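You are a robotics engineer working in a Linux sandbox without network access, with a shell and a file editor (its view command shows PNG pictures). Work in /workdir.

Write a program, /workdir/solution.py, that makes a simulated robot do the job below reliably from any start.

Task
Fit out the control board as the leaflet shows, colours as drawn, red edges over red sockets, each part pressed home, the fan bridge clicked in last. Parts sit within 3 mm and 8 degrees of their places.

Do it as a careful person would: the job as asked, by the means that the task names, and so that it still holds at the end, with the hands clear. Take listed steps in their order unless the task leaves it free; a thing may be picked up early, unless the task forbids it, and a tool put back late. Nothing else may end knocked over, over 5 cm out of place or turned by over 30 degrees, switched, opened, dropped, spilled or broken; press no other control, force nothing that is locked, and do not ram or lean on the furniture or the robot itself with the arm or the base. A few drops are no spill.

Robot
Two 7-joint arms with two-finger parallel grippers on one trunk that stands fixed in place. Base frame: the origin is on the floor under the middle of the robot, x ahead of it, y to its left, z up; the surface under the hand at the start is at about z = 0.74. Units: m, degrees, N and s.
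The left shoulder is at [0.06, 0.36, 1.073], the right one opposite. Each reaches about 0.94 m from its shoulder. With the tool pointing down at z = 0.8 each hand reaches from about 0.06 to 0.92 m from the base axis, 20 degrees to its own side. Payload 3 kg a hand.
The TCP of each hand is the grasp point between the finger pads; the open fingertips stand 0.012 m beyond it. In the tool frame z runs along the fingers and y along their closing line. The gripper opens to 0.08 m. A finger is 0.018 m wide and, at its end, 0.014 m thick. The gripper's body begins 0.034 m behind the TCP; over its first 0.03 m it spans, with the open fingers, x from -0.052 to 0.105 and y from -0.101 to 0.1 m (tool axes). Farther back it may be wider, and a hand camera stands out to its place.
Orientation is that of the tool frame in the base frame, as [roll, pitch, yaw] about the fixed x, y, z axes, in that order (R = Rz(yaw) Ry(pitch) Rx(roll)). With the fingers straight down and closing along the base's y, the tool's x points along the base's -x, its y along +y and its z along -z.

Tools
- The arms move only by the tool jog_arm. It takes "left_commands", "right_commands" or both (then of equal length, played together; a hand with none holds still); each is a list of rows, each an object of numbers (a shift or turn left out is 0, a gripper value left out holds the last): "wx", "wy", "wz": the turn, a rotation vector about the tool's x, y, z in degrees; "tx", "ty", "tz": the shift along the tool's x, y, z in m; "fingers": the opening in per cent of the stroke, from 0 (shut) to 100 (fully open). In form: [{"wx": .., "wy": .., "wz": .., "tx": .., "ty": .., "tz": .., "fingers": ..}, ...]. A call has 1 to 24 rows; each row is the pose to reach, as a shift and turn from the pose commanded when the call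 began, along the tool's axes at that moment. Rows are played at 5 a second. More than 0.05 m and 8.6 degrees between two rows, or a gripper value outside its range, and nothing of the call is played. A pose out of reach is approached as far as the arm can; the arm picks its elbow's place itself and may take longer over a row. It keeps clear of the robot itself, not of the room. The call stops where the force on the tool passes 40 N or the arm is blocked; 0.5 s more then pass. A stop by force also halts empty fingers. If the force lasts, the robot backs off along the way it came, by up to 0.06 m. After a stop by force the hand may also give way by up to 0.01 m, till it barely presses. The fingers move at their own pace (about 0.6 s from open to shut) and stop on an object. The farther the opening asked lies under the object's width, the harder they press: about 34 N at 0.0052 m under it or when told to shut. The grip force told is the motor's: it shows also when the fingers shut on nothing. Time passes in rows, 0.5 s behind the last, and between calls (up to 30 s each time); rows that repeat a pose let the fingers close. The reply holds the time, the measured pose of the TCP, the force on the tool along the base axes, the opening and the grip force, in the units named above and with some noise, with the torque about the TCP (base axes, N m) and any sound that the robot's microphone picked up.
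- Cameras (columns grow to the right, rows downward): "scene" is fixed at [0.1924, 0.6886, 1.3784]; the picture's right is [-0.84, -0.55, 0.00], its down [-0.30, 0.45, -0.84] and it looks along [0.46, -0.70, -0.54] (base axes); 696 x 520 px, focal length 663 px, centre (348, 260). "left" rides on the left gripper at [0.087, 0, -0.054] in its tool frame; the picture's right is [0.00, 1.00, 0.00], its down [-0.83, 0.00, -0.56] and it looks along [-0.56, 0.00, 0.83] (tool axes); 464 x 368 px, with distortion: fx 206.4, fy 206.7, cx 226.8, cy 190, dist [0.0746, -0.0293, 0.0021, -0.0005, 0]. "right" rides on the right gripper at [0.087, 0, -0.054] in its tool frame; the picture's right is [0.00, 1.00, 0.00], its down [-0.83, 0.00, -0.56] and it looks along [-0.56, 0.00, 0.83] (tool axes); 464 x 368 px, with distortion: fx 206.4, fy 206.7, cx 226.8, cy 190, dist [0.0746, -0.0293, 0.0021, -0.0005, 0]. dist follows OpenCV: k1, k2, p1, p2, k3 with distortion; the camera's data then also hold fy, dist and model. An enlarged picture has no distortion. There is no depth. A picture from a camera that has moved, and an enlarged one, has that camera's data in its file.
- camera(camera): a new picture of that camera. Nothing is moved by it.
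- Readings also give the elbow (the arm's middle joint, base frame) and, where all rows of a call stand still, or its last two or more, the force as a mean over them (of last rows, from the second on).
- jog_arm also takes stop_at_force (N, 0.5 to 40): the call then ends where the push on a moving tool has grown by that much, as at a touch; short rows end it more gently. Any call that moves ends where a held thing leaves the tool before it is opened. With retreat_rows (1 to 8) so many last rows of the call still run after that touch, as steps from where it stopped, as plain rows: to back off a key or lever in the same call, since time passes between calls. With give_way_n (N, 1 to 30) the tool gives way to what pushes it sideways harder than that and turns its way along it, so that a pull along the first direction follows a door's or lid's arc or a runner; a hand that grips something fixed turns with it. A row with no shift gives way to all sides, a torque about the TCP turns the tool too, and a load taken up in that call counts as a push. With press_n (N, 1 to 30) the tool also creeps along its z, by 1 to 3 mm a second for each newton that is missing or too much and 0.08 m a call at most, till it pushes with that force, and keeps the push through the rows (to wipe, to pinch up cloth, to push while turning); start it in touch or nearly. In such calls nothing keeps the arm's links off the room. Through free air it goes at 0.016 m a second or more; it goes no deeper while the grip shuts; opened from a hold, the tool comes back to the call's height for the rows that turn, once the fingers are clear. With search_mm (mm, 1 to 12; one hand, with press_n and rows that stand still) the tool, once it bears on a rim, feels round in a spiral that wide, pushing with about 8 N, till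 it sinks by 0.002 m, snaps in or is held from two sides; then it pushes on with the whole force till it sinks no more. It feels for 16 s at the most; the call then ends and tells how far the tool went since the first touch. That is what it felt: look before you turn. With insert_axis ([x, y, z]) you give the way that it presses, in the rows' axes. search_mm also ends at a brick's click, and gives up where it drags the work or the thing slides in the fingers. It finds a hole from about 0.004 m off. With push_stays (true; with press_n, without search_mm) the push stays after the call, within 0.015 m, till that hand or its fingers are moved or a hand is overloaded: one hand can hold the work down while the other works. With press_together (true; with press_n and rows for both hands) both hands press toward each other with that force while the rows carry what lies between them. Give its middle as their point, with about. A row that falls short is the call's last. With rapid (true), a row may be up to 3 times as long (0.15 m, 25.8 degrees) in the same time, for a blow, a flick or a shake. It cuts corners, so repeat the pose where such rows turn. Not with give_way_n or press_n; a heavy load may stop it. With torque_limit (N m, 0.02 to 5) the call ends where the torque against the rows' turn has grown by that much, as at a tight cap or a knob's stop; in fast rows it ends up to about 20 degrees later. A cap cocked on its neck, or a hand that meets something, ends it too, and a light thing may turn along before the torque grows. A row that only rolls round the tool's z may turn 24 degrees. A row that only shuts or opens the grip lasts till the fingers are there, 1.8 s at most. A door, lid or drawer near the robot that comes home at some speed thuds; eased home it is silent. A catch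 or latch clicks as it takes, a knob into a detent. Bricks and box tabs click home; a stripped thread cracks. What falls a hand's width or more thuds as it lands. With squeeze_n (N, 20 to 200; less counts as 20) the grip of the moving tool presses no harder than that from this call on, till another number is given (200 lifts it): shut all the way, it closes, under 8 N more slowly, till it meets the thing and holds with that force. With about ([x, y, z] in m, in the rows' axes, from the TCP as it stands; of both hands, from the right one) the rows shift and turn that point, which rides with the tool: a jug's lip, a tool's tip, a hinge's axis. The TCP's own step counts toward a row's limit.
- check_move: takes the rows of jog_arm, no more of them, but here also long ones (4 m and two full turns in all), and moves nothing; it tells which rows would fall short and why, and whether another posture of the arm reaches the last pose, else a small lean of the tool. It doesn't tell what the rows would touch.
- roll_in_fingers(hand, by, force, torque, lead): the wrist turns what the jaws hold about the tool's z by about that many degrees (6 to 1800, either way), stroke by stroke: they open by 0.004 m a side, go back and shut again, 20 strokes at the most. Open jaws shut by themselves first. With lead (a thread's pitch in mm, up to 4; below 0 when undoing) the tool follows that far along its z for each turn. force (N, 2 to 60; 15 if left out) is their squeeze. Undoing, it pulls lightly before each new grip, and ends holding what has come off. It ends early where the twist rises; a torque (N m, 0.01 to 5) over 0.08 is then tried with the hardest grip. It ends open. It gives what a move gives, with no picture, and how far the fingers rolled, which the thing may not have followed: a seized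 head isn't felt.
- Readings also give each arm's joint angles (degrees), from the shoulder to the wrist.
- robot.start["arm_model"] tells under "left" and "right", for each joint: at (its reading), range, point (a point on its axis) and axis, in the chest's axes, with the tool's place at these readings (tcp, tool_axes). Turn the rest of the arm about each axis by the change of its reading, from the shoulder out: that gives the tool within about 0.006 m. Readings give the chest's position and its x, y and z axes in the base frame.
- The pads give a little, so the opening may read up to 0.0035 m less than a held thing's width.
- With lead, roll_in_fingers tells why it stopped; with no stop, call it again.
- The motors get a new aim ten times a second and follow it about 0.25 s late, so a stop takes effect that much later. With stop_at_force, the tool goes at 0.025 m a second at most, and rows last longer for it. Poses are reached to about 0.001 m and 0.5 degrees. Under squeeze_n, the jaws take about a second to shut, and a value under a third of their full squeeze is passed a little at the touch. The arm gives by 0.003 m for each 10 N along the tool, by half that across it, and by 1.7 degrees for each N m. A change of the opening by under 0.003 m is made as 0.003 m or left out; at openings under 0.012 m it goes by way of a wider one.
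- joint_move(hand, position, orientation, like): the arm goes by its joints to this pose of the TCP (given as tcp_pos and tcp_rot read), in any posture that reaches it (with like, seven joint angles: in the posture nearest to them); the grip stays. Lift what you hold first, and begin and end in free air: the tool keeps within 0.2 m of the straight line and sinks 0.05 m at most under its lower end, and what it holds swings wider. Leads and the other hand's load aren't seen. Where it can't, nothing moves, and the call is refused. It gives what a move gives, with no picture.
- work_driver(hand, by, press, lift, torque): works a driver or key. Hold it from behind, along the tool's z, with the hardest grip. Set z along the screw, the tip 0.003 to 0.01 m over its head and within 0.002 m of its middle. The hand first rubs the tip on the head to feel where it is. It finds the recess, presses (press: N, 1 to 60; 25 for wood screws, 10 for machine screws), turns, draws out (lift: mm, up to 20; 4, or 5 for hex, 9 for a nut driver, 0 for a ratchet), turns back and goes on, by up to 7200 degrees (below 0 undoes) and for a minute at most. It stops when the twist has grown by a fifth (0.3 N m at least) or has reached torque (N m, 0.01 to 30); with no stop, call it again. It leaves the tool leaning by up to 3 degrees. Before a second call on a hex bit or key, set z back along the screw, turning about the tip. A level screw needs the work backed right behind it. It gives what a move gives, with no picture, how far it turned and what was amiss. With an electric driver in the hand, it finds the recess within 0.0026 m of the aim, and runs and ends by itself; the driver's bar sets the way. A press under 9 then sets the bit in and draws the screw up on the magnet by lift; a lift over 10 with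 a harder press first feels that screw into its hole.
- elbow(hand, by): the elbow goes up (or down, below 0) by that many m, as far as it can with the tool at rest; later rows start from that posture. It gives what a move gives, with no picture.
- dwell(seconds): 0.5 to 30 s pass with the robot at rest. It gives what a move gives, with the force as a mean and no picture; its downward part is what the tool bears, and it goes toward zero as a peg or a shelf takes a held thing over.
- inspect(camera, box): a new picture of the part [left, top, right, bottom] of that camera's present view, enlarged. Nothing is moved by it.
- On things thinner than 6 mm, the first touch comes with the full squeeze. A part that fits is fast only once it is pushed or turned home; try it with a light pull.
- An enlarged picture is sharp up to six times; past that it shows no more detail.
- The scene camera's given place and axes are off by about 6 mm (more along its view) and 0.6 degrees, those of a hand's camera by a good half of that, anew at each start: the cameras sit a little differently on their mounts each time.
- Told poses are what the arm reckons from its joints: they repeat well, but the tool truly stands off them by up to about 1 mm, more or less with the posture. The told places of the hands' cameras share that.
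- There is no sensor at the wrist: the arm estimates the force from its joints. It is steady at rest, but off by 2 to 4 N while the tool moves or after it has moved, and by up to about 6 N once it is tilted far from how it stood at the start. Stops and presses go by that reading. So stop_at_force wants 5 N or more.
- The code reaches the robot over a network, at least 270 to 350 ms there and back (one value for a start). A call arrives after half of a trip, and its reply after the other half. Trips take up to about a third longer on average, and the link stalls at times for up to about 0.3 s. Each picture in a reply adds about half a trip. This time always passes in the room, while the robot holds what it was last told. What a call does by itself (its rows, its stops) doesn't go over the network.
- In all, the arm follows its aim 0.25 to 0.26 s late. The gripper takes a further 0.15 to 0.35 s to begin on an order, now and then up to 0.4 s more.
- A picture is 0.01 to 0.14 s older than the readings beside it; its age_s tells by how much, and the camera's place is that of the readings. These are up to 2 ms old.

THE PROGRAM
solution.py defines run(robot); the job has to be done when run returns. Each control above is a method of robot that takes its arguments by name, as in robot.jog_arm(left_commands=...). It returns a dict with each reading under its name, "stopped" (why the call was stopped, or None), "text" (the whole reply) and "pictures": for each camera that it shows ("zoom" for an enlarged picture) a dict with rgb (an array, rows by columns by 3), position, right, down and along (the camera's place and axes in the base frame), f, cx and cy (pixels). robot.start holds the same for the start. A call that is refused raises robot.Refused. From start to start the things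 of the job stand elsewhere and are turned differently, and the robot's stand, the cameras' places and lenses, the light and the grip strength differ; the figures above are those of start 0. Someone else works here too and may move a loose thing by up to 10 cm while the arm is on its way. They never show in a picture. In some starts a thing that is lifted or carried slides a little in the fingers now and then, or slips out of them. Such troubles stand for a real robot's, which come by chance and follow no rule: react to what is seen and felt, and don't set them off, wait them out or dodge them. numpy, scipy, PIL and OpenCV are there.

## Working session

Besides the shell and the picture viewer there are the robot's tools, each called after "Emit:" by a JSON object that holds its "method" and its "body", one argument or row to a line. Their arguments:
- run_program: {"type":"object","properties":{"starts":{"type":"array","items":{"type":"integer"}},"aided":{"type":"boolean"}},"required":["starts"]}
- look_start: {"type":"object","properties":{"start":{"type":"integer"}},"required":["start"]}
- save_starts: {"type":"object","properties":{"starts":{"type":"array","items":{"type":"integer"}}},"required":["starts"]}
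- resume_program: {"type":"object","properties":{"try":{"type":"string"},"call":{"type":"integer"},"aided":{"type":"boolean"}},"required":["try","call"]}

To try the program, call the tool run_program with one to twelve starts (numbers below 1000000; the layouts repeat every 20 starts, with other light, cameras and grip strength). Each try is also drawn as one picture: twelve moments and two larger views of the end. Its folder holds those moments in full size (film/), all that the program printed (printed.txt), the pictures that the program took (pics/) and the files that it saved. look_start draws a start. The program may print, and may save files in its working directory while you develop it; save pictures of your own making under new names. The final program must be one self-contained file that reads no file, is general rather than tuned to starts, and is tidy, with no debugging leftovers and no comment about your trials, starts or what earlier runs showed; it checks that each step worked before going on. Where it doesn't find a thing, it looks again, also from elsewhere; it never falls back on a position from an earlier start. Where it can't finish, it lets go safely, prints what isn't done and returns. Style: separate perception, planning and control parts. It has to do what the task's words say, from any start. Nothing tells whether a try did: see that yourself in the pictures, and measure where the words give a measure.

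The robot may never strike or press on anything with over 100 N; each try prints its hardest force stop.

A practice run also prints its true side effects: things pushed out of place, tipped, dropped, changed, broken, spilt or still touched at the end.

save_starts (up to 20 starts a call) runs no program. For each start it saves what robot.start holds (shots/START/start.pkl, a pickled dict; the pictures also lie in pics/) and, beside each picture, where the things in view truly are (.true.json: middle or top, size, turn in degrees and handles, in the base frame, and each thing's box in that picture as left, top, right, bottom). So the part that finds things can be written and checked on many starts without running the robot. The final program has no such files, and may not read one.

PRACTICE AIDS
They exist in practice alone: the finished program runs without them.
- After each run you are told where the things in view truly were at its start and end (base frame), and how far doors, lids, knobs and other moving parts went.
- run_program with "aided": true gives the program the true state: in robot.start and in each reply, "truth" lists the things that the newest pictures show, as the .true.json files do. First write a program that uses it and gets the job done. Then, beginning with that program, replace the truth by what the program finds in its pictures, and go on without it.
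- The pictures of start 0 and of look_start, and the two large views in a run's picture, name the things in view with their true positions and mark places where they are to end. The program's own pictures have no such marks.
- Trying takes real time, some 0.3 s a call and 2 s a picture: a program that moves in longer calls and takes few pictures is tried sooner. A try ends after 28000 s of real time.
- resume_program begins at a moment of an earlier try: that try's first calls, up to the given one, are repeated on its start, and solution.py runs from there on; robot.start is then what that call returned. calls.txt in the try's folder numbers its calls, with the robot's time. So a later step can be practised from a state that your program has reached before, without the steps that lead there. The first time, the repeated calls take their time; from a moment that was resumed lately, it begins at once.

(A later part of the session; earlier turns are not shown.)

Emit:
{"method": "run_program", "body": {
  "starts": [101,103,104,105,106,107,108,112,113,114,115,118],
  "aided": true
}}

```text
start 101: the program ran to its end; ended at 3627 s after 1685 calls; force stops 0; side effects: none; picture: runs/035_start101/film.png
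truly, at the start (base frame, m): stepper driver middle [0.334, 0.055, 0.749], turned 124.0 degrees; terminal plug middle [0.618, 0.159, 0.747], turned -36.0 degrees; relay middle [0.689, 0.341, 0.748], turned 33.0 degrees; stepper driver middle [0.475, 0.177, 0.753], turned 169.0 degrees; terminal plug middle [0.417, -0.044, 0.747], turned -38.0 degrees; stepper driver middle [0.641, 0.104, 0.749], turned -106.0 degrees; blade fuse middle [0.369, -0.25, 0.756], turned -67.0 degrees; stepper driver middle [0.409, -0.136, 0.749], turned -156.0 degrees; firmware stick middle [0.411, -0.345, 0.766], turned -67.0 degrees; radio module middle [0.46, -0.338, 0.754], turned -67.0 degrees; blade fuse middle [0.441, -0.275, 0.756], turned -67.0 degrees; fan bridge middle [0.746, -0.241, 0.763], turned 159.0 degrees; parts holder middle [0.416, -0.286, 0.748], turned -67.0 degrees; parts holder middle [0.503, 0.202, 0.746], turned -94.0 degrees; leaflet middle [0.779, 0.061, 0.873], turned -89.0 degrees
truly, at the end (base frame, m): stepper driver middle [0.575, -0.066, 0.771], turned -90.0 degrees; terminal plug middle [0.483, 0.026, 0.77], turned -90.0 degrees; relay middle [0.533, 0.012, 0.775], turned 90.0 degrees; stepper driver middle [0.575, -0.034, 0.771], turned -90.0 degrees; terminal plug middle [0.483, -0.012, 0.77], turned -90.0 degrees; stepper driver middle [0.575, -0.098, 0.771], turned -90.0 degrees; blade fuse middle [0.486, -0.092, 0.77], turned -90.0 degrees; stepper driver middle [0.575, -0.002, 0.771], turned -90.0 degrees; firmware stick middle [0.411, -0.345, 0.766], turned -67.0 degrees; radio module middle [0.531, -0.09, 0.769], turned -90.0 degrees; blade fuse middle [0.552, 0.348, 0.742], turned -90.0 degrees; fan bridge middle [0.746, -0.241, 0.763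], turned 159.0 degrees; parts holder middle [0.416, -0.286, 0.748], turned -67.0 degrees; parts holder middle [0.503, 0.202, 0.746], turned -94.0 degrees; folded teal t-shirt middle [0.543, 0.638, 0.769], turned -89.0 degrees; folded teal t-shirt middle [0.55, 0.641, 0.749], turned -91.0 degrees
Trouble: the blue stepper driver slipped out of the fingers.
Trouble: the blue stepper driver slipped out of the fingers.
Trouble: the blue stepper driver slipped out of the fingers.
Trouble: the gold stepper driver slipped out of the fingers.
Trouble: the gold stepper driver has shifted in the fingers.
Trouble: the radio module is no longer where it was.
Trouble: the radio module slipped out of the fingers.
Trouble: the relay slipped out of the fingers.
Trouble: the terminal plug slipped out of the fingers.
Trouble: the terminal plug slipped out of the fingers.
Trouble: the terminal plug is no longer where it was.
Trouble: the terminal plug slipped out of the fingers.
Trouble: the yellow fuse slipped out of the fingers.
Trouble: the red fuse slipped out of the fingers.
Trouble: the right hand got no hold of the red fuse.
Trouble: the right hand got no hold of the red fuse.
Trouble: the right hand got no hold of the red fuse.
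Trouble: the right hand got no hold of the red fuse.
Stopped: the red fuse could not be fitted
Not fitted: red fuse, firmware stick, fan bridge

start 103: the program ran to its end; ended at 1533 s after 756 calls; force stops 0; side effects: none; picture: runs/035_start103/film.png
truly, at the start (base frame, m): stepper driver middle [0.72, -0.076, 0.752], turned 0.0 degrees; terminal plug middle [0.482, -0.118, 0.747], turned 91.0 degrees; relay middle [0.468, -0.074, 0.748], turned 85.0 degrees; stepper driver middle [0.745, 0.242, 0.749], turned -51.0 degrees; terminal plug middle [0.746, 0.06, 0.747], turned 68.0 degrees; stepper driver middle [0.468, -0.025, 0.749], turned 62.0 degrees; blade fuse middle [0.583, -0.283, 0.756], turned -96.0 degrees; stepper driver middle [0.49, -0.377, 0.749], turned -49.0 degrees; firmware stick middle [0.573, -0.386, 0.766], turned -96.0 degrees; radio module middle [0.583, -0.46, 0.75], turned 64.0 degrees; blade fuse middle [0.634, -0.34, 0.756], turned -96.0 degrees; fan bridge middle [0.727, -0.413, 0.763], turned 82.0 degrees; parts holder middle [0.606, -0.337, 0.748], turned -96.0 degrees; parts holder middle [0.615, 0.185, 0.746], turned -90.0 degrees
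truly, at the end (base frame, m): stepper driver middle [0.72, -0.076, 0.752], turned 0.0 degrees; terminal plug middle [0.482, -0.118, 0.747], turned 91.0 degrees; relay middle [0.468, -0.074, 0.748], turned 85.0 degrees; stepper driver middle [0.675, -0.034, 0.771], turned -90.0 degrees; terminal plug middle [0.746, 0.06, 0.747], turned 68.0 degrees; blade fuse middle [0.583, -0.283, 0.756], turned -96.0 degrees; stepper driver middle [0.675, -0.002, 0.771], turned -91.0 degrees; firmware stick middle [0.573, -0.386, 0.766], turned -96.0 degrees; radio module middle [0.583, -0.46, 0.75], turned 64.0 degrees; blade fuse middle [0.634, -0.34, 0.756], turned -96.0 degrees; fan bridge middle [0.727, -0.413, 0.763], turned 82.0 degrees; parts holder middle [0.606, -0.337, 0.748], turned -96.0 degrees; parts holder middle [0.615, 0.185, 0.746], turned -90.0 degrees; folded teal t-shirt middle [0.643, 0.638, 0.769], turned -89.0 degrees
Trouble: the blue stepper driver slipped out of the fingers.
Trouble: the blue stepper driver has shifted in the fingers.
Trouble: the blue stepper driver slipped out of the fingers.
Trouble: no blue stepper driver is within reach.
Trouble: no blue stepper driver is within reach.
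Trouble: no blue stepper driver is within reach.
Trouble: no blue stepper driver is within reach.
Trouble: no blue stepper driver is within reach.
Trouble: no blue stepper driver is within reach.
Trouble: no blue stepper driver is within reach.
Trouble: no blue stepper driver is within reach.
Trouble: no blue stepper driver is within reach.
Stopped: the blue stepper driver could not be fitted
Not fitted: blue stepper driver, gold stepper driver, radio module, relay, terminal plug, terminal plug, yellow fuse, red fuse, firmware stick, fan bridge

start 104: the program ran to its end; ended at 2937 s after 1347 calls; force stops 0; side effects: none; picture: runs/035_start104/film.png
truly, at the start (base frame, m): stepper driver middle [0.369, 0.056, 0.749], turned -60.0 degrees; terminal plug middle [0.373, -0.151, 0.747], turned -54.0 degrees; relay middle [0.29, -0.156, 0.748], turned -21.0 degrees; stepper driver middle [0.317, 0.094, 0.749], turned 5.0 degrees; terminal plug middle [0.465, 0.081, 0.747], turned -140.0 degrees; stepper driver middle [0.344, 0.286, 0.749], turned 100.0 degrees; blade fuse middle [0.333, -0.25, 0.756], turned -80.0 degrees; stepper driver middle [0.274, -0.075, 0.749], turned -155.0 degrees; firmware stick middle [0.35, -0.352, 0.766], turned -80.0 degrees; radio module middle [0.376, -0.067, 0.75], turned 114.0 degrees; fan bridge middle [0.496, -0.304, 0.763], turned -94.0 degrees; parts holder middle [0.465, 0.185, 0.746], turned -90.0 degrees; leaflet middle [0.714, -0.104, 0.873], turned -90.0 degrees; parts holder middle [0.369, -0.296, 0.748], turned -80.0 degrees
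truly, at the end (base frame, m): stepper driver middle [0.525, -0.066, 0.771], turned -90.0 degrees; terminal plug middle [0.433, 0.026, 0.77], turned -90.0 degrees; relay middle [0.483, 0.012, 0.775], turned 90.0 degrees; stepper driver middle [0.525, -0.002, 0.771], turned -90.0 degrees; terminal plug middle [0.433, -0.012, 0.77], turned -90.0 degrees; stepper driver middle [0.525, -0.034, 0.771], turned -90.0 degrees; blade fuse middle [0.491, -0.119, 0.76], turned -121.0 degrees; stepper driver middle [0.525, -0.098, 0.771], turned -90.0 degrees; firmware stick middle [0.35, -0.352, 0.766], turned -80.0 degrees; radio module middle [0.481, -0.09, 0.769], turned -90.0 degrees; blade fuse middle [0.397, -0.291, 0.756], turned -80.0 degrees; fan bridge middle [0.496, -0.304, 0.763], turned -94.0 degrees; parts holder middle [0.369, -0.296, 0.748], turned -80.0 degrees; folded teal t-shirt middle [0.494, 0.638, 0.769], turned -89.0 degrees; parts holder middle [0.465, 0.185, 0.746], turned -90.0 degrees; folded teal t-shirt middle [0.501, 0.641, 0.749], turned -91.0 degrees
Trouble: the blue stepper driver slipped out of the fingers.
Trouble: the blue stepper driver slipped out of the fingers.
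Trouble: the right hand got no hold of the blue stepper driver.
Trouble: the blue stepper driver slipped out of the fingers.
Trouble: the blue stepper driver slipped out of the fingers.
Trouble: the gold stepper driver slipped out of the fingers.
Trouble: the radio module slipped out of the fingers.
Trouble: the relay slipped out of the fingers.
Trouble: the terminal plug slipped out of the fingers.
Trouble: the terminal plug has shifted in the fingers.
Trouble: the terminal plug slipped out of the fingers.
Trouble: the terminal plug has shifted in the fingers.
Trouble: the terminal plug did not click home.
Trouble: the yellow fuse slipped out of the fingers.
Trouble: the yellow fuse is no longer where it was.
Trouble: the yellow fuse is no longer where it was.
Trouble: the yellow fuse is no longer where it was.
Trouble: the yellow fuse is no longer where it was.
Trouble: the yellow fuse is no longer where it was.
Trouble: no yellow fuse is within reach.
Trouble: no yellow fuse is within reach.
Trouble: no yellow fuse is within reach.
Stopped: the yellow fuse could not be fitted
Not fitted: yellow fuse, red fuse, firmware stick, fan bridge

start 105: the program ran to its end; ended at 2043 s after 939 calls; force stops 0; side effects: none; picture: runs/035_start105/film.png
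truly, at the start (base frame, m): stepper driver middle [0.442, 0.191, 0.749], turned 51.0 degrees; terminal plug middle [0.751, 0.216, 0.747], turned 9.0 degrees; relay middle [0.67, 0.294, 0.748], turned -7.0 degrees; stepper driver middle [0.509, 0.071, 0.751], turned 90.0 degrees; terminal plug middle [0.445, 0.135, 0.747], turned 81.0 degrees; stepper driver middle [0.449, 0.313, 0.749], turned 159.0 degrees; blade fuse middle [0.46, -0.192, 0.756], turned -115.0 degrees; stepper driver middle [0.387, 0.035, 0.749], turned 143.0 degrees; firmware stick middle [0.416, -0.286, 0.766], turned -115.0 degrees; radio module middle [0.681, -0.025, 0.75], turned -78.0 degrees; blade fuse middle [0.489, -0.262, 0.756], turned -115.0 degrees; fan bridge middle [0.683, -0.35, 0.763], turned 140.0 degrees; parts holder middle [0.565, 0.185, 0.746], turned -90.0 degrees; parts holder middle [0.463, -0.251, 0.748], turned -115.0 degrees; leaflet middle [0.83, -0.041, 0.873], turned -96.0 degrees
truly, at the end (base frame, m): stepper driver middle [0.625, -0.066, 0.771], turned -90.0 degrees; terminal plug middle [0.192, 0.043, 0.053], turned 81.0 degrees; relay middle [0.584, 0.012, 0.775], turned -90.0 degrees; stepper driver middle [0.625, -0.002, 0.771], turned -90.0 degrees; terminal plug middle [0.533, 0.026, 0.77], turned -90.0 degrees; stepper driver middle [0.625, -0.098, 0.771], turned -90.0 degrees; blade fuse middle [0.46, -0.192, 0.756], turned -115.0 degrees; stepper driver middle [0.625, -0.034, 0.771], turned -91.0 degrees; firmware stick middle [0.416, -0.286, 0.766], turned -115.0 degrees; radio module middle [0.581, -0.09, 0.769], turned -89.0 degrees; blade fuse middle [0.489, -0.262, 0.756], turned -115.0 degrees; fan bridge middle [0.683, -0.35, 0.763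], turned 140.0 degrees; parts holder middle [0.463, -0.251, 0.748], turned -115.0 degrees; parts holder middle [0.565, 0.185, 0.746], turned -90.0 degrees; folded teal t-shirt middle [0.593, 0.638, 0.769], turned -89.0 degrees; folded teal t-shirt middle [0.6, 0.641, 0.749], turned -91.0 degrees
Trouble: the blue stepper driver slipped out of the fingers.
Trouble: the blue stepper driver slipped out of the fingers.
Trouble: the blue stepper driver slipped out of the fingers.
Trouble: the blue stepper driver has shifted in the fingers.
Trouble: the gold stepper driver slipped out of the fingers.
Trouble: the radio module slipped out of the fingers.
Trouble: the relay slipped out of the fingers.
Trouble: the terminal plug slipped out of the fingers.
Trouble: no terminal plug is within reach.
Trouble: no terminal plug is within reach.
Trouble: no terminal plug is within reach.
Trouble: no terminal plug is within reach.
Trouble: no terminal plug is within reach.
Trouble: no terminal plug is within reach.
Trouble: no terminal plug is within reach.
Trouble: no terminal plug is within reach.
Trouble: no terminal plug is within reach.
Stopped: the terminal plug could not be fitted
Not fitted: terminal plug, yellow fuse, red fuse, firmware stick, fan bridge

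start 106: the program ran to its end; ended at 2766 s after 1315 calls; force stops 0; side effects: none; picture: runs/035_start106/film.png
truly, at the start (base frame, m): stepper driver middle [0.588, 0.158, 0.751], turned 91.0 degrees; terminal plug middle [0.653, 0.048, 0.747], turned -28.0 degrees; relay middle [0.436, -0.15, 0.748], turned 91.0 degrees; stepper driver middle [0.655, 0.163, 0.749], turned 24.0 degrees; terminal plug middle [0.467, -0.103, 0.747], turned -126.0 degrees; stepper driver middle [0.681, -0.125, 0.749], turned -120.0 degrees; blade fuse middle [0.492, -0.354, 0.756], turned -94.0 degrees; stepper driver middle [0.417, -0.242, 0.749], turned -38.0 degrees; firmware stick middle [0.485, -0.458, 0.766], turned -94.0 degrees; radio module middle [0.399, -0.403, 0.75], turned -128.0 degrees; blade fuse middle [0.545, -0.41, 0.756], turned -94.0 degrees; fan bridge middle [0.645, -0.435, 0.763], turned -100.0 degrees; parts holder middle [0.517, -0.408, 0.748], turned -94.0 degrees; parts holder middle [0.533, 0.069, 0.746], turned -89.0 degrees; leaflet middle [0.859, -0.097, 0.873], turned -105.0 degrees
truly, at the end (base frame, m): stepper driver middle [0.625, -0.166, 0.771], turned -90.0 degrees; terminal plug middle [0.533, -0.112, 0.77], turned -90.0 degrees; relay middle [0.583, -0.088, 0.775], turned 90.0 degrees; stepper driver middle [0.625, -0.198, 0.771], turned -90.0 degrees; terminal plug middle [0.532, -0.074, 0.77], turned -90.0 degrees; stepper driver middle [0.625, -0.134, 0.772], turned -90.0 degrees; blade fuse middle [0.536, -0.192, 0.77], turned -90.0 degrees; stepper driver middle [0.625, -0.102, 0.771], turned -90.0 degrees; firmware stick middle [0.555, -0.231, 0.78], turned -90.0 degrees; radio module middle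 [0.581, -0.19, 0.769], turned -90.0 degrees; blade fuse middle [0.536, -0.154, 0.77], turned 90.0 degrees; fan bridge middle [0.625, -0.15, 0.781], turned -90.0 degrees; parts holder middle [0.516, -0.408, 0.748], turned -94.0 degrees; folded teal t-shirt middle [0.593, 0.538, 0.769], turned -89.0 degrees; folded teal t-shirt middle [0.6, 0.541, 0.749], turned -91.0 degrees
Trouble: the blue stepper driver slipped out of the fingers.
Trouble: the blue stepper driver has shifted in the fingers.
Trouble: the blue stepper driver slipped out of the fingers.
Trouble: the blue stepper driver slipped out of the fingers.
Trouble: the gold stepper driver slipped out of the fingers.
Trouble: the gold stepper driver has shifted in the fingers.
Trouble: the radio module slipped out of the fingers.
Trouble: the relay slipped out of the fingers.
Trouble: the terminal plug slipped out of the fingers.
Trouble: the terminal plug slipped out of the fingers.
Trouble: the yellow fuse slipped out of the fingers.
Trouble: the red fuse slipped out of the fingers.
Trouble: the firmware stick slipped out of the fingers.
Trouble: the fan bridge slipped out of the fingers.
All parts are fitted.

start 107: the program ran to its end; ended at 1159 s after 585 calls; force stops 0; side effects: cb driver1 on the floor; picture: runs/035_start107/film.png
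truly, at the start (base frame, m): stepper driver middle [0.527, 0.196, 0.749], turned -75.0 degrees; terminal plug middle [0.384, -0.223, 0.747], turned -173.0 degrees; relay middle [0.325, -0.188, 0.748], turned -135.0 degrees; stepper driver middle [0.351, -0.092, 0.749], turned 167.0 degrees; terminal plug middle [0.604, 0.111, 0.747], turned -56.0 degrees; stepper driver middle [0.351, -0.023, 0.749], turned -101.0 degrees; blade fuse middle [0.387, -0.333, 0.756], turned -90.0 degrees; stepper driver middle [0.476, -0.47, 0.749], turned 4.0 degrees; firmware stick middle [0.387, -0.437, 0.766], turned -90.0 degrees; radio module middle [0.342, -0.258, 0.75], turned 104.0 degrees; blade fuse middle [0.443, -0.385, 0.756], turned -90.0 degrees; fan bridge middle [0.541, -0.352, 0.763], turned 82.0 degrees; parts holder middle [0.415, -0.385, 0.748], turned -90.0 degrees; leaflet middle [0.743, -0.173, 0.873], turned -77.0 degrees; parts holder middle [0.465, 0.085, 0.746], turned -90.0 degrees
truly, at the end (base frame, m): stepper driver middle [0.527, 0.196, 0.749], turned -75.0 degrees; terminal plug middle [0.384, -0.223, 0.747], turned -173.0 degrees; relay middle [0.325, -0.188, 0.748], turned -135.0 degrees; stepper driver middle [0.525, -0.102, 0.771], turned -90.0 degrees; terminal plug middle [0.604, 0.111, 0.747], turned -56.0 degrees; blade fuse middle [0.387, -0.333, 0.756], turned -90.0 degrees; stepper driver middle [0.621, -0.119, 0.75], turned -9.0 degrees; firmware stick middle [0.387, -0.437, 0.766], turned -90.0 degrees; radio module middle [0.342, -0.258, 0.75], turned 104.0 degrees; blade fuse middle [0.443, -0.385, 0.756], turned -90.0 degrees; fan bridge middle [0.541, -0.352, 0.763], turned 82.0 degrees; parts holder middle [0.415, -0.385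, 0.748], turned -90.0 degrees; folded teal t-shirt middle [0.494, 0.538, 0.769], turned -89.0 degrees; folded teal t-shirt middle [0.501, 0.541, 0.749], turned -91.0 degrees; parts holder middle [0.465, 0.085, 0.746], turned -90.0 degrees
Trouble: the blue stepper driver slipped out of the fingers.
Trouble: no free way for the left hand.
Trouble: the blue stepper driver has shifted in the fingers.
Trouble: the blue stepper driver has shifted in the fingers.
Trouble: the blue stepper driver slipped out of the fingers.
Trouble: the blue stepper driver slipped out of the fingers.
Trouble: no blue stepper driver is within reach.
Trouble: no blue stepper driver is within reach.
Trouble: no blue stepper driver is within reach.
Trouble: no blue stepper driver is within reach.
Trouble: no blue stepper driver is within reach.
Trouble: no blue stepper driver is within reach.
Stopped: the blue stepper driver could not be fitted
Not fitted: blue stepper driver, blue stepper driver, gold stepper driver, radio module, relay, terminal plug, terminal plug, yellow fuse, red fuse, firmware stick, fan bridge

start 108: the program ran to its end; ended at 3724 s after 1745 calls; force stops 0; side effects: none; picture: runs/035_start108/film.png
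truly, at the start (base frame, m): stepper driver middle [0.385, 0.13, 0.749], turned 4.0 degrees; terminal plug middle [0.658, 0.157, 0.747], turned -19.0 degrees; relay middle [0.443, -0.015, 0.748], turned 160.0 degrees; stepper driver middle [0.473, 0.04, 0.749], turned 10.0 degrees; terminal plug middle [0.709, 0.257, 0.747], turned -177.0 degrees; stepper driver middle [0.462, 0.164, 0.749], turned 150.0 degrees; blade fuse middle [0.401, -0.211, 0.756], turned -75.0 degrees; stepper driver middle [0.567, -0.478, 0.749], turned 165.0 degrees; firmware stick middle [0.428, -0.312, 0.766], turned -75.0 degrees; radio module middle [0.436, -0.13, 0.75], turned 163.0 degrees; blade fuse middle [0.468, -0.247, 0.756], turned -75.0 degrees; fan bridge middle [0.692, -0.382, 0.763], turned 2.0 degrees; parts holder middle [0.441, -0.255, 0.748], turned -75.0 degrees; parts holder middle [0.565, 0.185, 0.746], turned -90.0 degrees; leaflet middle [0.805, -0.06, 0.873], turned -83.0 degrees
truly, at the end (base frame, m): stepper driver middle [0.625, -0.066, 0.771], turned -90.0 degrees; terminal plug middle [0.533, 0.026, 0.77], turned -90.0 degrees; relay middle [0.583, 0.011, 0.775], turned -90.0 degrees; stepper driver middle [0.697, -0.015, 0.753], turned -175.0 degrees; terminal plug middle [0.533, -0.012, 0.77], turned -90.0 degrees; stepper driver middle [0.625, -0.034, 0.771], turned -90.0 degrees; blade fuse middle [0.536, -0.092, 0.77], turned -89.0 degrees; stepper driver middle [0.625, -0.098, 0.772], turned -90.0 degrees; firmware stick middle [0.428, -0.312, 0.766], turned -75.0 degrees; radio module middle [0.581, -0.09, 0.769], turned -90.0 degrees; blade fuse middle [0.577, -0.316, 0.742], turned 0.0 degrees; fan bridge middle [0.692, -0.382, 0.763],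 turned 2.0 degrees; parts holder middle [0.442, -0.254, 0.748], turned -75.0 degrees; parts holder middle [0.565, 0.185, 0.746], turned -90.0 degrees; folded teal t-shirt middle [0.594, 0.638, 0.769], turned -89.0 degrees; folded teal t-shirt middle [0.601, 0.641, 0.749], turned -91.0 degrees
Trouble: the blue stepper driver has shifted in the fingers.
Trouble: the blue stepper driver slipped out of the fingers.
Trouble: the blue stepper driver slipped out of the fingers.
Trouble: the blue stepper driver is no longer where it was.
Trouble: the blue stepper driver slipped out of the fingers.
Trouble: the gold stepper driver slipped out of the fingers.
Trouble: the gold stepper driver did not click home.
Trouble: the radio module slipped out of the fingers.
Trouble: the relay slipped out of the fingers.
Trouble: the terminal plug slipped out of the fingers.
Trouble: the terminal plug did not click home.
Trouble: the terminal plug slipped out of the fingers.
Trouble: the terminal plug slipped out of the fingers.
Trouble: the yellow fuse slipped out of the fingers.
Trouble: the yellow fuse slipped out of the fingers.
Trouble: the red fuse slipped out of the fingers.
Stopped: the red fuse could not be fitted
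Not fitted: red fuse, firmware stick, fan bridge

start 112: the program ran to its end; ended at 4129 s after 1939 calls; force stops 0; side effects: none; picture: runs/035_start112/film.png
truly, at the start (base frame, m): stepper driver middle [0.487, 0.132, 0.749], turned 75.0 degrees; terminal plug middle [0.431, -0.058, 0.747], turned 30.0 degrees; relay middle [0.701, 0.31, 0.751], turned 71.0 degrees; stepper driver middle [0.703, 0.102, 0.749], turned -159.0 degrees; terminal plug middle [0.492, 0.037, 0.747], turned -8.0 degrees; stepper driver middle [0.482, -0.174, 0.749], turned 67.0 degrees; blade fuse middle [0.525, -0.24, 0.756], turned -90.0 degrees; stepper driver middle [0.517, -0.457, 0.749], turned -118.0 degrees; firmware stick middle [0.524, -0.344, 0.766], turned -90.0 degrees; radio module middle [0.481, -0.096, 0.75], turned 17.0 degrees; blade fuse middle [0.58, -0.293, 0.756], turned -90.0 degrees; fan bridge middle [0.673, -0.311, 0.763], turned -80.0 degrees; parts holder middle [0.552, -0.292, 0.748], turned -90.0 degrees; parts holder middle [0.651, 0.223, 0.746], turned -93.0 degrees
truly, at the end (base frame, m): stepper driver middle [0.675, -0.065, 0.772], turned -90.0 degrees; terminal plug middle [0.583, 0.026, 0.77], turned -90.0 degrees; relay middle [0.633, 0.012, 0.775], turned -90.0 degrees; stepper driver middle [0.675, -0.098, 0.771], turned -90.0 degrees; terminal plug middle [0.583, -0.012, 0.77], turned -90.0 degrees; stepper driver middle [0.675, -0.034, 0.771], turned -90.0 degrees; blade fuse middle [0.586, -0.092, 0.77], turned -90.0 degrees; stepper driver middle [0.675, -0.002, 0.771], turned -90.0 degrees; firmware stick middle [0.524, -0.344, 0.766], turned -90.0 degrees; radio module middle [0.631, -0.09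, 0.769], turned -90.0 degrees; blade fuse middle [0.631, -0.45, 0.742], turned 90.0 degrees; fan bridge middle [0.673, -0.311, 0.763], turned -80.0 degrees; parts holder middle [0.553, -0.292, 0.748], turned -90.0 degrees; folded teal t-shirt middle [0.643, 0.638, 0.769], turned -89.0 degrees; parts holder middle [0.65, 0.222, 0.746], turned -93.0 degrees
Trouble: the blue stepper driver slipped out of the fingers.
Trouble: the blue stepper driver is no longer where it was.
Trouble: the blue stepper driver slipped out of the fingers.
Trouble: the blue stepper driver slipped out of the fingers.
Trouble: no blue stepper driver is within reach.
Trouble: the gold stepper driver slipped out of the fingers.
Trouble: the gold stepper driver slipped out of the fingers.
Trouble: the radio module slipped out of the fingers.
Trouble: the relay slipped out of the fingers.
Trouble: the terminal plug slipped out of the fingers.
Trouble: the terminal plug slipped out of the fingers.
Trouble: the terminal plug did not click home.
Trouble: the terminal plug slipped out of the fingers.
Trouble: the terminal plug has shifted in the fingers.
Trouble: the yellow fuse slipped out of the fingers.
Trouble: the red fuse slipped out of the fingers.
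Stopped: the red fuse could not be fitted
Not fitted: red fuse, firmware stick, fan bridge

start 113: the program ran to its end; ended at 1995 s after 822 calls; force stops 0; side effects: none; picture: runs/035_start113/film.png
truly, at the start (base frame, m): stepper driver middle [0.702, 0.071, 0.749], turned -157.0 degrees; terminal plug middle [0.489, 0.085, 0.747], turned -108.0 degrees; relay middle [0.471, -0.093, 0.748], turned 56.0 degrees; stepper driver middle [0.516, -0.04, 0.749], turned 32.0 degrees; terminal plug middle [0.779, 0.141, 0.747], turned -133.0 degrees; stepper driver middle [0.735, 0.148, 0.749], turned 0.0 degrees; blade fuse middle [0.472, -0.3, 0.756], turned -80.0 degrees; stepper driver middle [0.434, -0.035, 0.749], turned 30.0 degrees; firmware stick middle [0.491, -0.402, 0.766], turned -80.0 degrees; radio module middle [0.584, -0.49, 0.75], turned 45.0 degrees; blade fuse middle [0.537, -0.341, 0.756], turned -80.0 degrees; fan bridge middle [0.778, -0.446, 0.763], turned 169.0 degrees; parts holder middle [0.615, 0.135, 0.746], turned -90.0 degrees; parts holder middle [0.509, -0.346, 0.748], turned -80.0 degrees; leaflet middle [0.9, -0.12, 0.873], turned -106.0 degrees
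truly, at the end (base frame, m): stepper driver middle [0.702, 0.071, 0.749], turned -157.0 degrees; terminal plug middle [0.489, 0.085, 0.747], turned -108.0 degrees; relay middle [0.471, -0.093, 0.748], turned 56.0 degrees; stepper driver middle [0.675, -0.052, 0.771], turned -90.0 degrees; terminal plug middle [0.779, 0.141, 0.747], turned -133.0 degrees; stepper driver middle [0.665, -0.502, 0.752], turned -90.0 degrees; blade fuse middle [0.472, -0.3, 0.756], turned -80.0 degrees; stepper driver middle [0.628, -0.348, 0.749], turned 90.0 degrees; firmware stick middle [0.491, -0.402, 0.766], turned -80.0 degrees; radio module middle [0.584, -0.49, 0.75], turned 45.0 degrees; blade fuse middle [0.537, -0.341, 0.756], turned -80.0 degrees; fan bridge middle [0.778, -0.446, 0.763], turned 169.0 degrees; parts holder middle [0.509, -0.346, 0.748], turned -80.0 degrees; folded teal t-shirt middle [0.643, 0.588, 0.769], turned -89.0 degrees; folded teal t-shirt middle [0.65, 0.591, 0.749], turned -91.0 degrees
Trouble: the blue stepper driver slipped out of the fingers.
Trouble: the blue stepper driver has shifted in the fingers.
Trouble: the blue stepper driver slipped out of the fingers.
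Stopped: the blue stepper driver could not be fitted
Not fitted: blue stepper driver, blue stepper driver, gold stepper driver, radio module, relay, terminal plug, terminal plug, yellow fuse, red fuse, firmware stick, fan bridge

start 114: the program ran to its end; ended at 3674 s after 1711 calls; force stops 0; side effects: none; picture: runs/035_start114/film.png
truly, at the start (base frame, m): stepper driver middle [0.497, 0.118, 0.749], turned -17.0 degrees; terminal plug middle [0.79, 0.194, 0.747], turned 81.0 degrees; relay middle [0.734, 0.277, 0.76], turned -93.0 degrees; stepper driver middle [0.742, 0.105, 0.749], turned 30.0 degrees; terminal plug middle [0.638, 0.176, 0.751], turned 166.0 degrees; stepper driver middle [0.511, 0.194, 0.749], turned -61.0 degrees; blade fuse middle [0.55, -0.25, 0.756], turned -81.0 degrees; stepper driver middle [0.538, -0.103, 0.749], turned -53.0 degrees; firmware stick middle [0.566, -0.352, 0.766], turned -81.0 degrees; radio module middle [0.543, -0.173, 0.75], turned 37.0 degrees; blade fuse middle [0.613, -0.292, 0.756], turned -81.0 degrees; fan bridge middle [0.772, -0.327, 0.763], turned -95.0 degrees; parts holder middle [0.585, -0.297, 0.748], turned -81.0 degrees; parts holder middle [0.691, 0.223, 0.746], turned -97.0 degrees
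truly, at the end (base frame, m): stepper driver middle [0.725, -0.066, 0.771], turned -90.0 degrees; terminal plug middle [0.633, -0.012, 0.77], turned -89.0 degrees; relay middle [0.683, 0.012, 0.775], turned -90.0 degrees; stepper driver middle [0.725, -0.034, 0.771], turned -90.0 degrees; terminal plug middle [0.633, 0.026, 0.77], turned -89.0 degrees; stepper driver middle [0.725, -0.002, 0.771], turned -90.0 degrees; blade fuse middle [0.636, -0.092, 0.77], turned 89.0 degrees; stepper driver middle [0.725, -0.098, 0.771], turned -90.0 degrees; firmware stick middle [0.566, -0.352, 0.766], turned -81.0 degrees; radio module middle [0.681, -0.09, 0.769], turned -90.0 degrees; blade fuse middle [0.563, 0.192, 0.742], turned -90.0 degrees; fan bridge middle [0.772, -0.327, 0.763], turned -95.0 degrees; parts holder middle [0.585, -0.297, 0.748], turned -81.0 degrees
Trouble: the blue stepper driver slipped out of the fingers.
Trouble: the blue stepper driver slipped out of the fingers.
Trouble: the blue stepper driver did not click home.
Trouble: the blue stepper driver slipped out of the fingers.
Trouble: the gold stepper driver slipped out of the fingers.
Trouble: the gold stepper driver has shifted in the fingers.
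Trouble: the radio module slipped out of the fingers.
Trouble: the relay slipped out of the fingers.
Trouble: the terminal plug slipped out of the fingers.
Trouble: the terminal plug slipped out of the fingers.
Trouble: the terminal plug slipped out of the fingers.
Trouble: the right hand got no hold of the terminal plug.
Trouble: the terminal plug does not show between the fingers.
Trouble: the yellow fuse slipped out of the fingers.
Trouble: the yellow fuse is no longer where it was.
Trouble: the yellow fuse has shifted in the fingers.
Trouble: the yellow fuse has shifted in the fingers.
Trouble: the red fuse slipped out of the fingers.
Stopped: the red fuse could not be fitted
Not fitted: red fuse, firmware stick, fan bridge

start 115: the program ran to its end; ended at 2929 s after 1386 calls; force stops 0; side effects: none; picture: runs/035_start115/film.png
truly, at the start (base frame, m): stepper driver middle [0.522, -0.014, 0.749], turned 119.0 degrees; terminal plug middle [0.466, -0.087, 0.747], turned -89.0 degrees; relay middle [0.765, 0.049, 0.748], turned -124.0 degrees; stepper driver middle [0.497, 0.037, 0.749], turned 125.0 degrees; terminal plug middle [0.766, -0.025, 0.747], turned -158.0 degrees; stepper driver middle [0.507, 0.159, 0.749], turned -157.0 degrees; blade fuse middle [0.509, -0.27, 0.756], turned -95.0 degrees; stepper driver middle [0.706, -0.271, 0.749], turned 30.0 degrees; firmware stick middle [0.499, -0.374, 0.766], turned -95.0 degrees; radio module middle [0.686, -0.329, 0.75], turned 90.0 degrees; blade fuse middle [0.559, -0.327, 0.756], turned -95.0 degrees; fan bridge middle [0.886, -0.339, 0.763], turned -14.0 degrees; parts holder middle [0.615, 0.185, 0.746], turned -90.0 degrees; parts holder middle [0.531, -0.325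, 0.748], turned -95.0 degrees; leaflet middle [0.904, -0.021, 0.873], turned -89.0 degrees
truly, at the end (base frame, m): stepper driver middle [0.675, -0.066, 0.771], turned -90.0 degrees; terminal plug middle [0.583, 0.026, 0.77], turned -90.0 degrees; relay middle [0.633, 0.012, 0.775], turned 90.0 degrees; stepper driver middle [0.675, -0.034, 0.771], turned -90.0 degrees; terminal plug middle [0.583, -0.012, 0.77], turned -90.0 degrees; stepper driver middle [0.675, -0.098, 0.771], turned -90.0 degrees; blade fuse middle [0.586, -0.092, 0.77], turned -90.0 degrees; stepper driver middle [0.675, -0.002, 0.771], turned -90.0 degrees; firmware stick middle [0.605, -0.131, 0.78], turned 90.0 degrees; radio module middle [0.631, -0.09, 0.769], turned -90.0 degrees; blade fuse middle [0.586, -0.054, 0.77], turned 90.0 degrees; fan bridge middle [0.675, -0.05, 0.781], turned -90.0 degrees; parts holder middle [0.531, -0.325, 0.748], turned -96.0 degrees; parts holder middle [0.615, 0.185, 0.746], turned -90.0 degrees; folded teal t-shirt middle [0.643, 0.638, 0.769], turned -89.0 degrees
Trouble: the blue stepper driver slipped out of the fingers.
Trouble: the blue stepper driver slipped out of the fingers.
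Trouble: the blue stepper driver has shifted in the fingers.
Trouble: the blue stepper driver slipped out of the fingers.
Trouble: the blue stepper driver has shifted in the fingers.
Trouble: the gold stepper driver slipped out of the fingers.
Trouble: the gold stepper driver has shifted in the fingers.
Trouble: the gold stepper driver slipped out of the fingers.
Trouble: the radio module slipped out of the fingers.
Trouble: the relay slipped out of the fingers.
Trouble: the relay has shifted in the fingers.
Trouble: the terminal plug slipped out of the fingers.
Trouble: the terminal plug slipped out of the fingers.
Trouble: the yellow fuse slipped out of the fingers.
Trouble: the red fuse slipped out of the fingers.
Trouble: the red fuse has turned in the fingers.
Trouble: the red fuse has shifted in the fingers.
Trouble: the firmware stick slipped out of the fingers.
Trouble: the fan bridge slipped out of the fingers.
All parts are fitted.

start 118: the program ran to its end; ended at 2643 s after 1199 calls; force stops 0; side effects: none; picture: runs/035_start118/film.png
truly, at the start (base frame, m): stepper driver middle [0.634, 0.075, 0.751], turned 40.0 degrees; terminal plug middle [0.539, -0.085, 0.747], turned -18.0 degrees; relay middle [0.714, 0.172, 0.76], turned -85.0 degrees; stepper driver middle [0.518, 0.064, 0.749], turned 41.0 degrees; terminal plug middle [0.485, 0.148, 0.747], turned 44.0 degrees; stepper driver middle [0.499, -0.008, 0.749], turned 125.0 degrees; blade fuse middle [0.548, -0.23, 0.756], turned -90.0 degrees; stepper driver middle [0.699, -0.249, 0.749], turned 112.0 degrees; firmware stick middle [0.549, -0.334, 0.766], turned -90.0 degrees; radio module middle [0.746, 0.098, 0.75], turned 93.0 degrees; blade fuse middle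 [0.604, -0.282, 0.756], turned -90.0 degrees; fan bridge middle [0.841, -0.3, 0.763], turned 178.0 degrees; parts holder middle [0.576, -0.282, 0.748], turned -90.0 degrees; parts holder middle [0.689, 0.211, 0.746], turned -88.0 degrees
truly, at the end (base frame, m): stepper driver middle [0.725, -0.066, 0.771], turned -90.0 degrees; terminal plug middle [0.633, 0.026, 0.77], turned -90.0 degrees; relay middle [0.683, 0.012, 0.775], turned 90.0 degrees; stepper driver middle [0.725, -0.002, 0.771], turned -90.0 degrees; terminal plug middle [0.633, -0.012, 0.77], turned -90.0 degrees; stepper driver middle [0.725, -0.034, 0.771], turned -90.0 degrees; blade fuse middle [0.65, -0.078, 0.76], turned -91.0 degrees; stepper driver middle [0.725, -0.098, 0.771], turned -90.0 degrees; firmware stick middle [0.548, -0.334, 0.766], turned -90.0 degrees; radio module middle [0.681, -0.09, 0.769], turned -90.0 degrees; blade fuse middle [0.604, -0.282, 0.756], turned -90.0 degrees; fan bridge middle [0.841, -0.3, 0.763], turned 178.0 degrees; parts holder middle [0.576, -0.282, 0.748], turned -90.0 degrees
Trouble: the blue stepper driver slipped out of the fingers.
Trouble: the blue stepper driver slipped out of the fingers.
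Trouble: the blue stepper driver has shifted in the fingers.
Trouble: the blue stepper driver has shifted in the fingers.
Trouble: the blue stepper driver slipped out of the fingers.
Trouble: the gold stepper driver has shifted in the fingers.
Trouble: the gold stepper driver slipped out of the fingers.
Trouble: the gold stepper driver has shifted in the fingers.
Trouble: the radio module slipped out of the fingers.
Trouble: the radio module has shifted in the fingers.
Trouble: the relay slipped out of the fingers.
Trouble: the terminal plug slipped out of the fingers.
Trouble: the terminal plug slipped out of the fingers.
Trouble: the terminal plug slipped out of the fingers.
Trouble: the terminal plug has shifted in the fingers.
Trouble: the yellow fuse slipped out of the fingers.
Trouble: no yellow fuse is within reach.
Trouble: no yellow fuse is within reach.
Trouble: no yellow fuse is within reach.
Trouble: no yellow fuse is within reach.
Trouble: no yellow fuse is within reach.
Trouble: no yellow fuse is within reach.
Trouble: no yellow fuse is within reach.
Trouble: no yellow fuse is within reach.
Stopped: the yellow fuse could not be fitted
Not fitted: yellow fuse, red fuse, firmware stick, fan bridge
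```

```bash
cd /workdir; ls; ls runs | tail -40; wc -l src/*.py; cat dev/build.sh
```

```text
data
dev
pics
runs
shots
solution.py
src
start0
v
029_start42
029_start43
029_start45
029_start46
029_start47
029_start48
029_start49
029_start52
029_start55
029_start60
029_start61
029_start71
030_start60
031_start60
032_start48
033_start64
033_start70
033_start73
033_start74
033_start76
033_start77
033_start78
033_start79
033_start80
033_start82
033_start89
033_start91
034_start48
035_start101
035_start103
035_start104
035_start105
035_start106
035_start107
035_start108
035_start112
035_start113
035_start114
035_start115
035_start118
   106 src/00_head.py
    98 src/10_shape.py
   158 src/12_things.py
   224 src/20_view.py
    57 src/22_fit.py
   140 src/24_search.py
   177 src/26_layout.py
    60 src/30_scene.py
   193 src/32_eyes.py
    80 src/40_arm.py
   169 src/42_room.py
   441 src/44_plan.py
   115 src/50_body.py
   192 src/52_scout.py
   294 src/54_fitter.py
  2504 total
#!/bin/bash
# builds dev/sol.py from src/*; with an argument also writes solution.py (plus optional extra dev file)
cd /workdir; cat src/*.py > dev/sol.py
if [ "$1" = final ]; then cp dev/sol.py solution.py; elif [ -n "$1" ]; then cat dev/sol.py "$@" > solution.py; fi
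```

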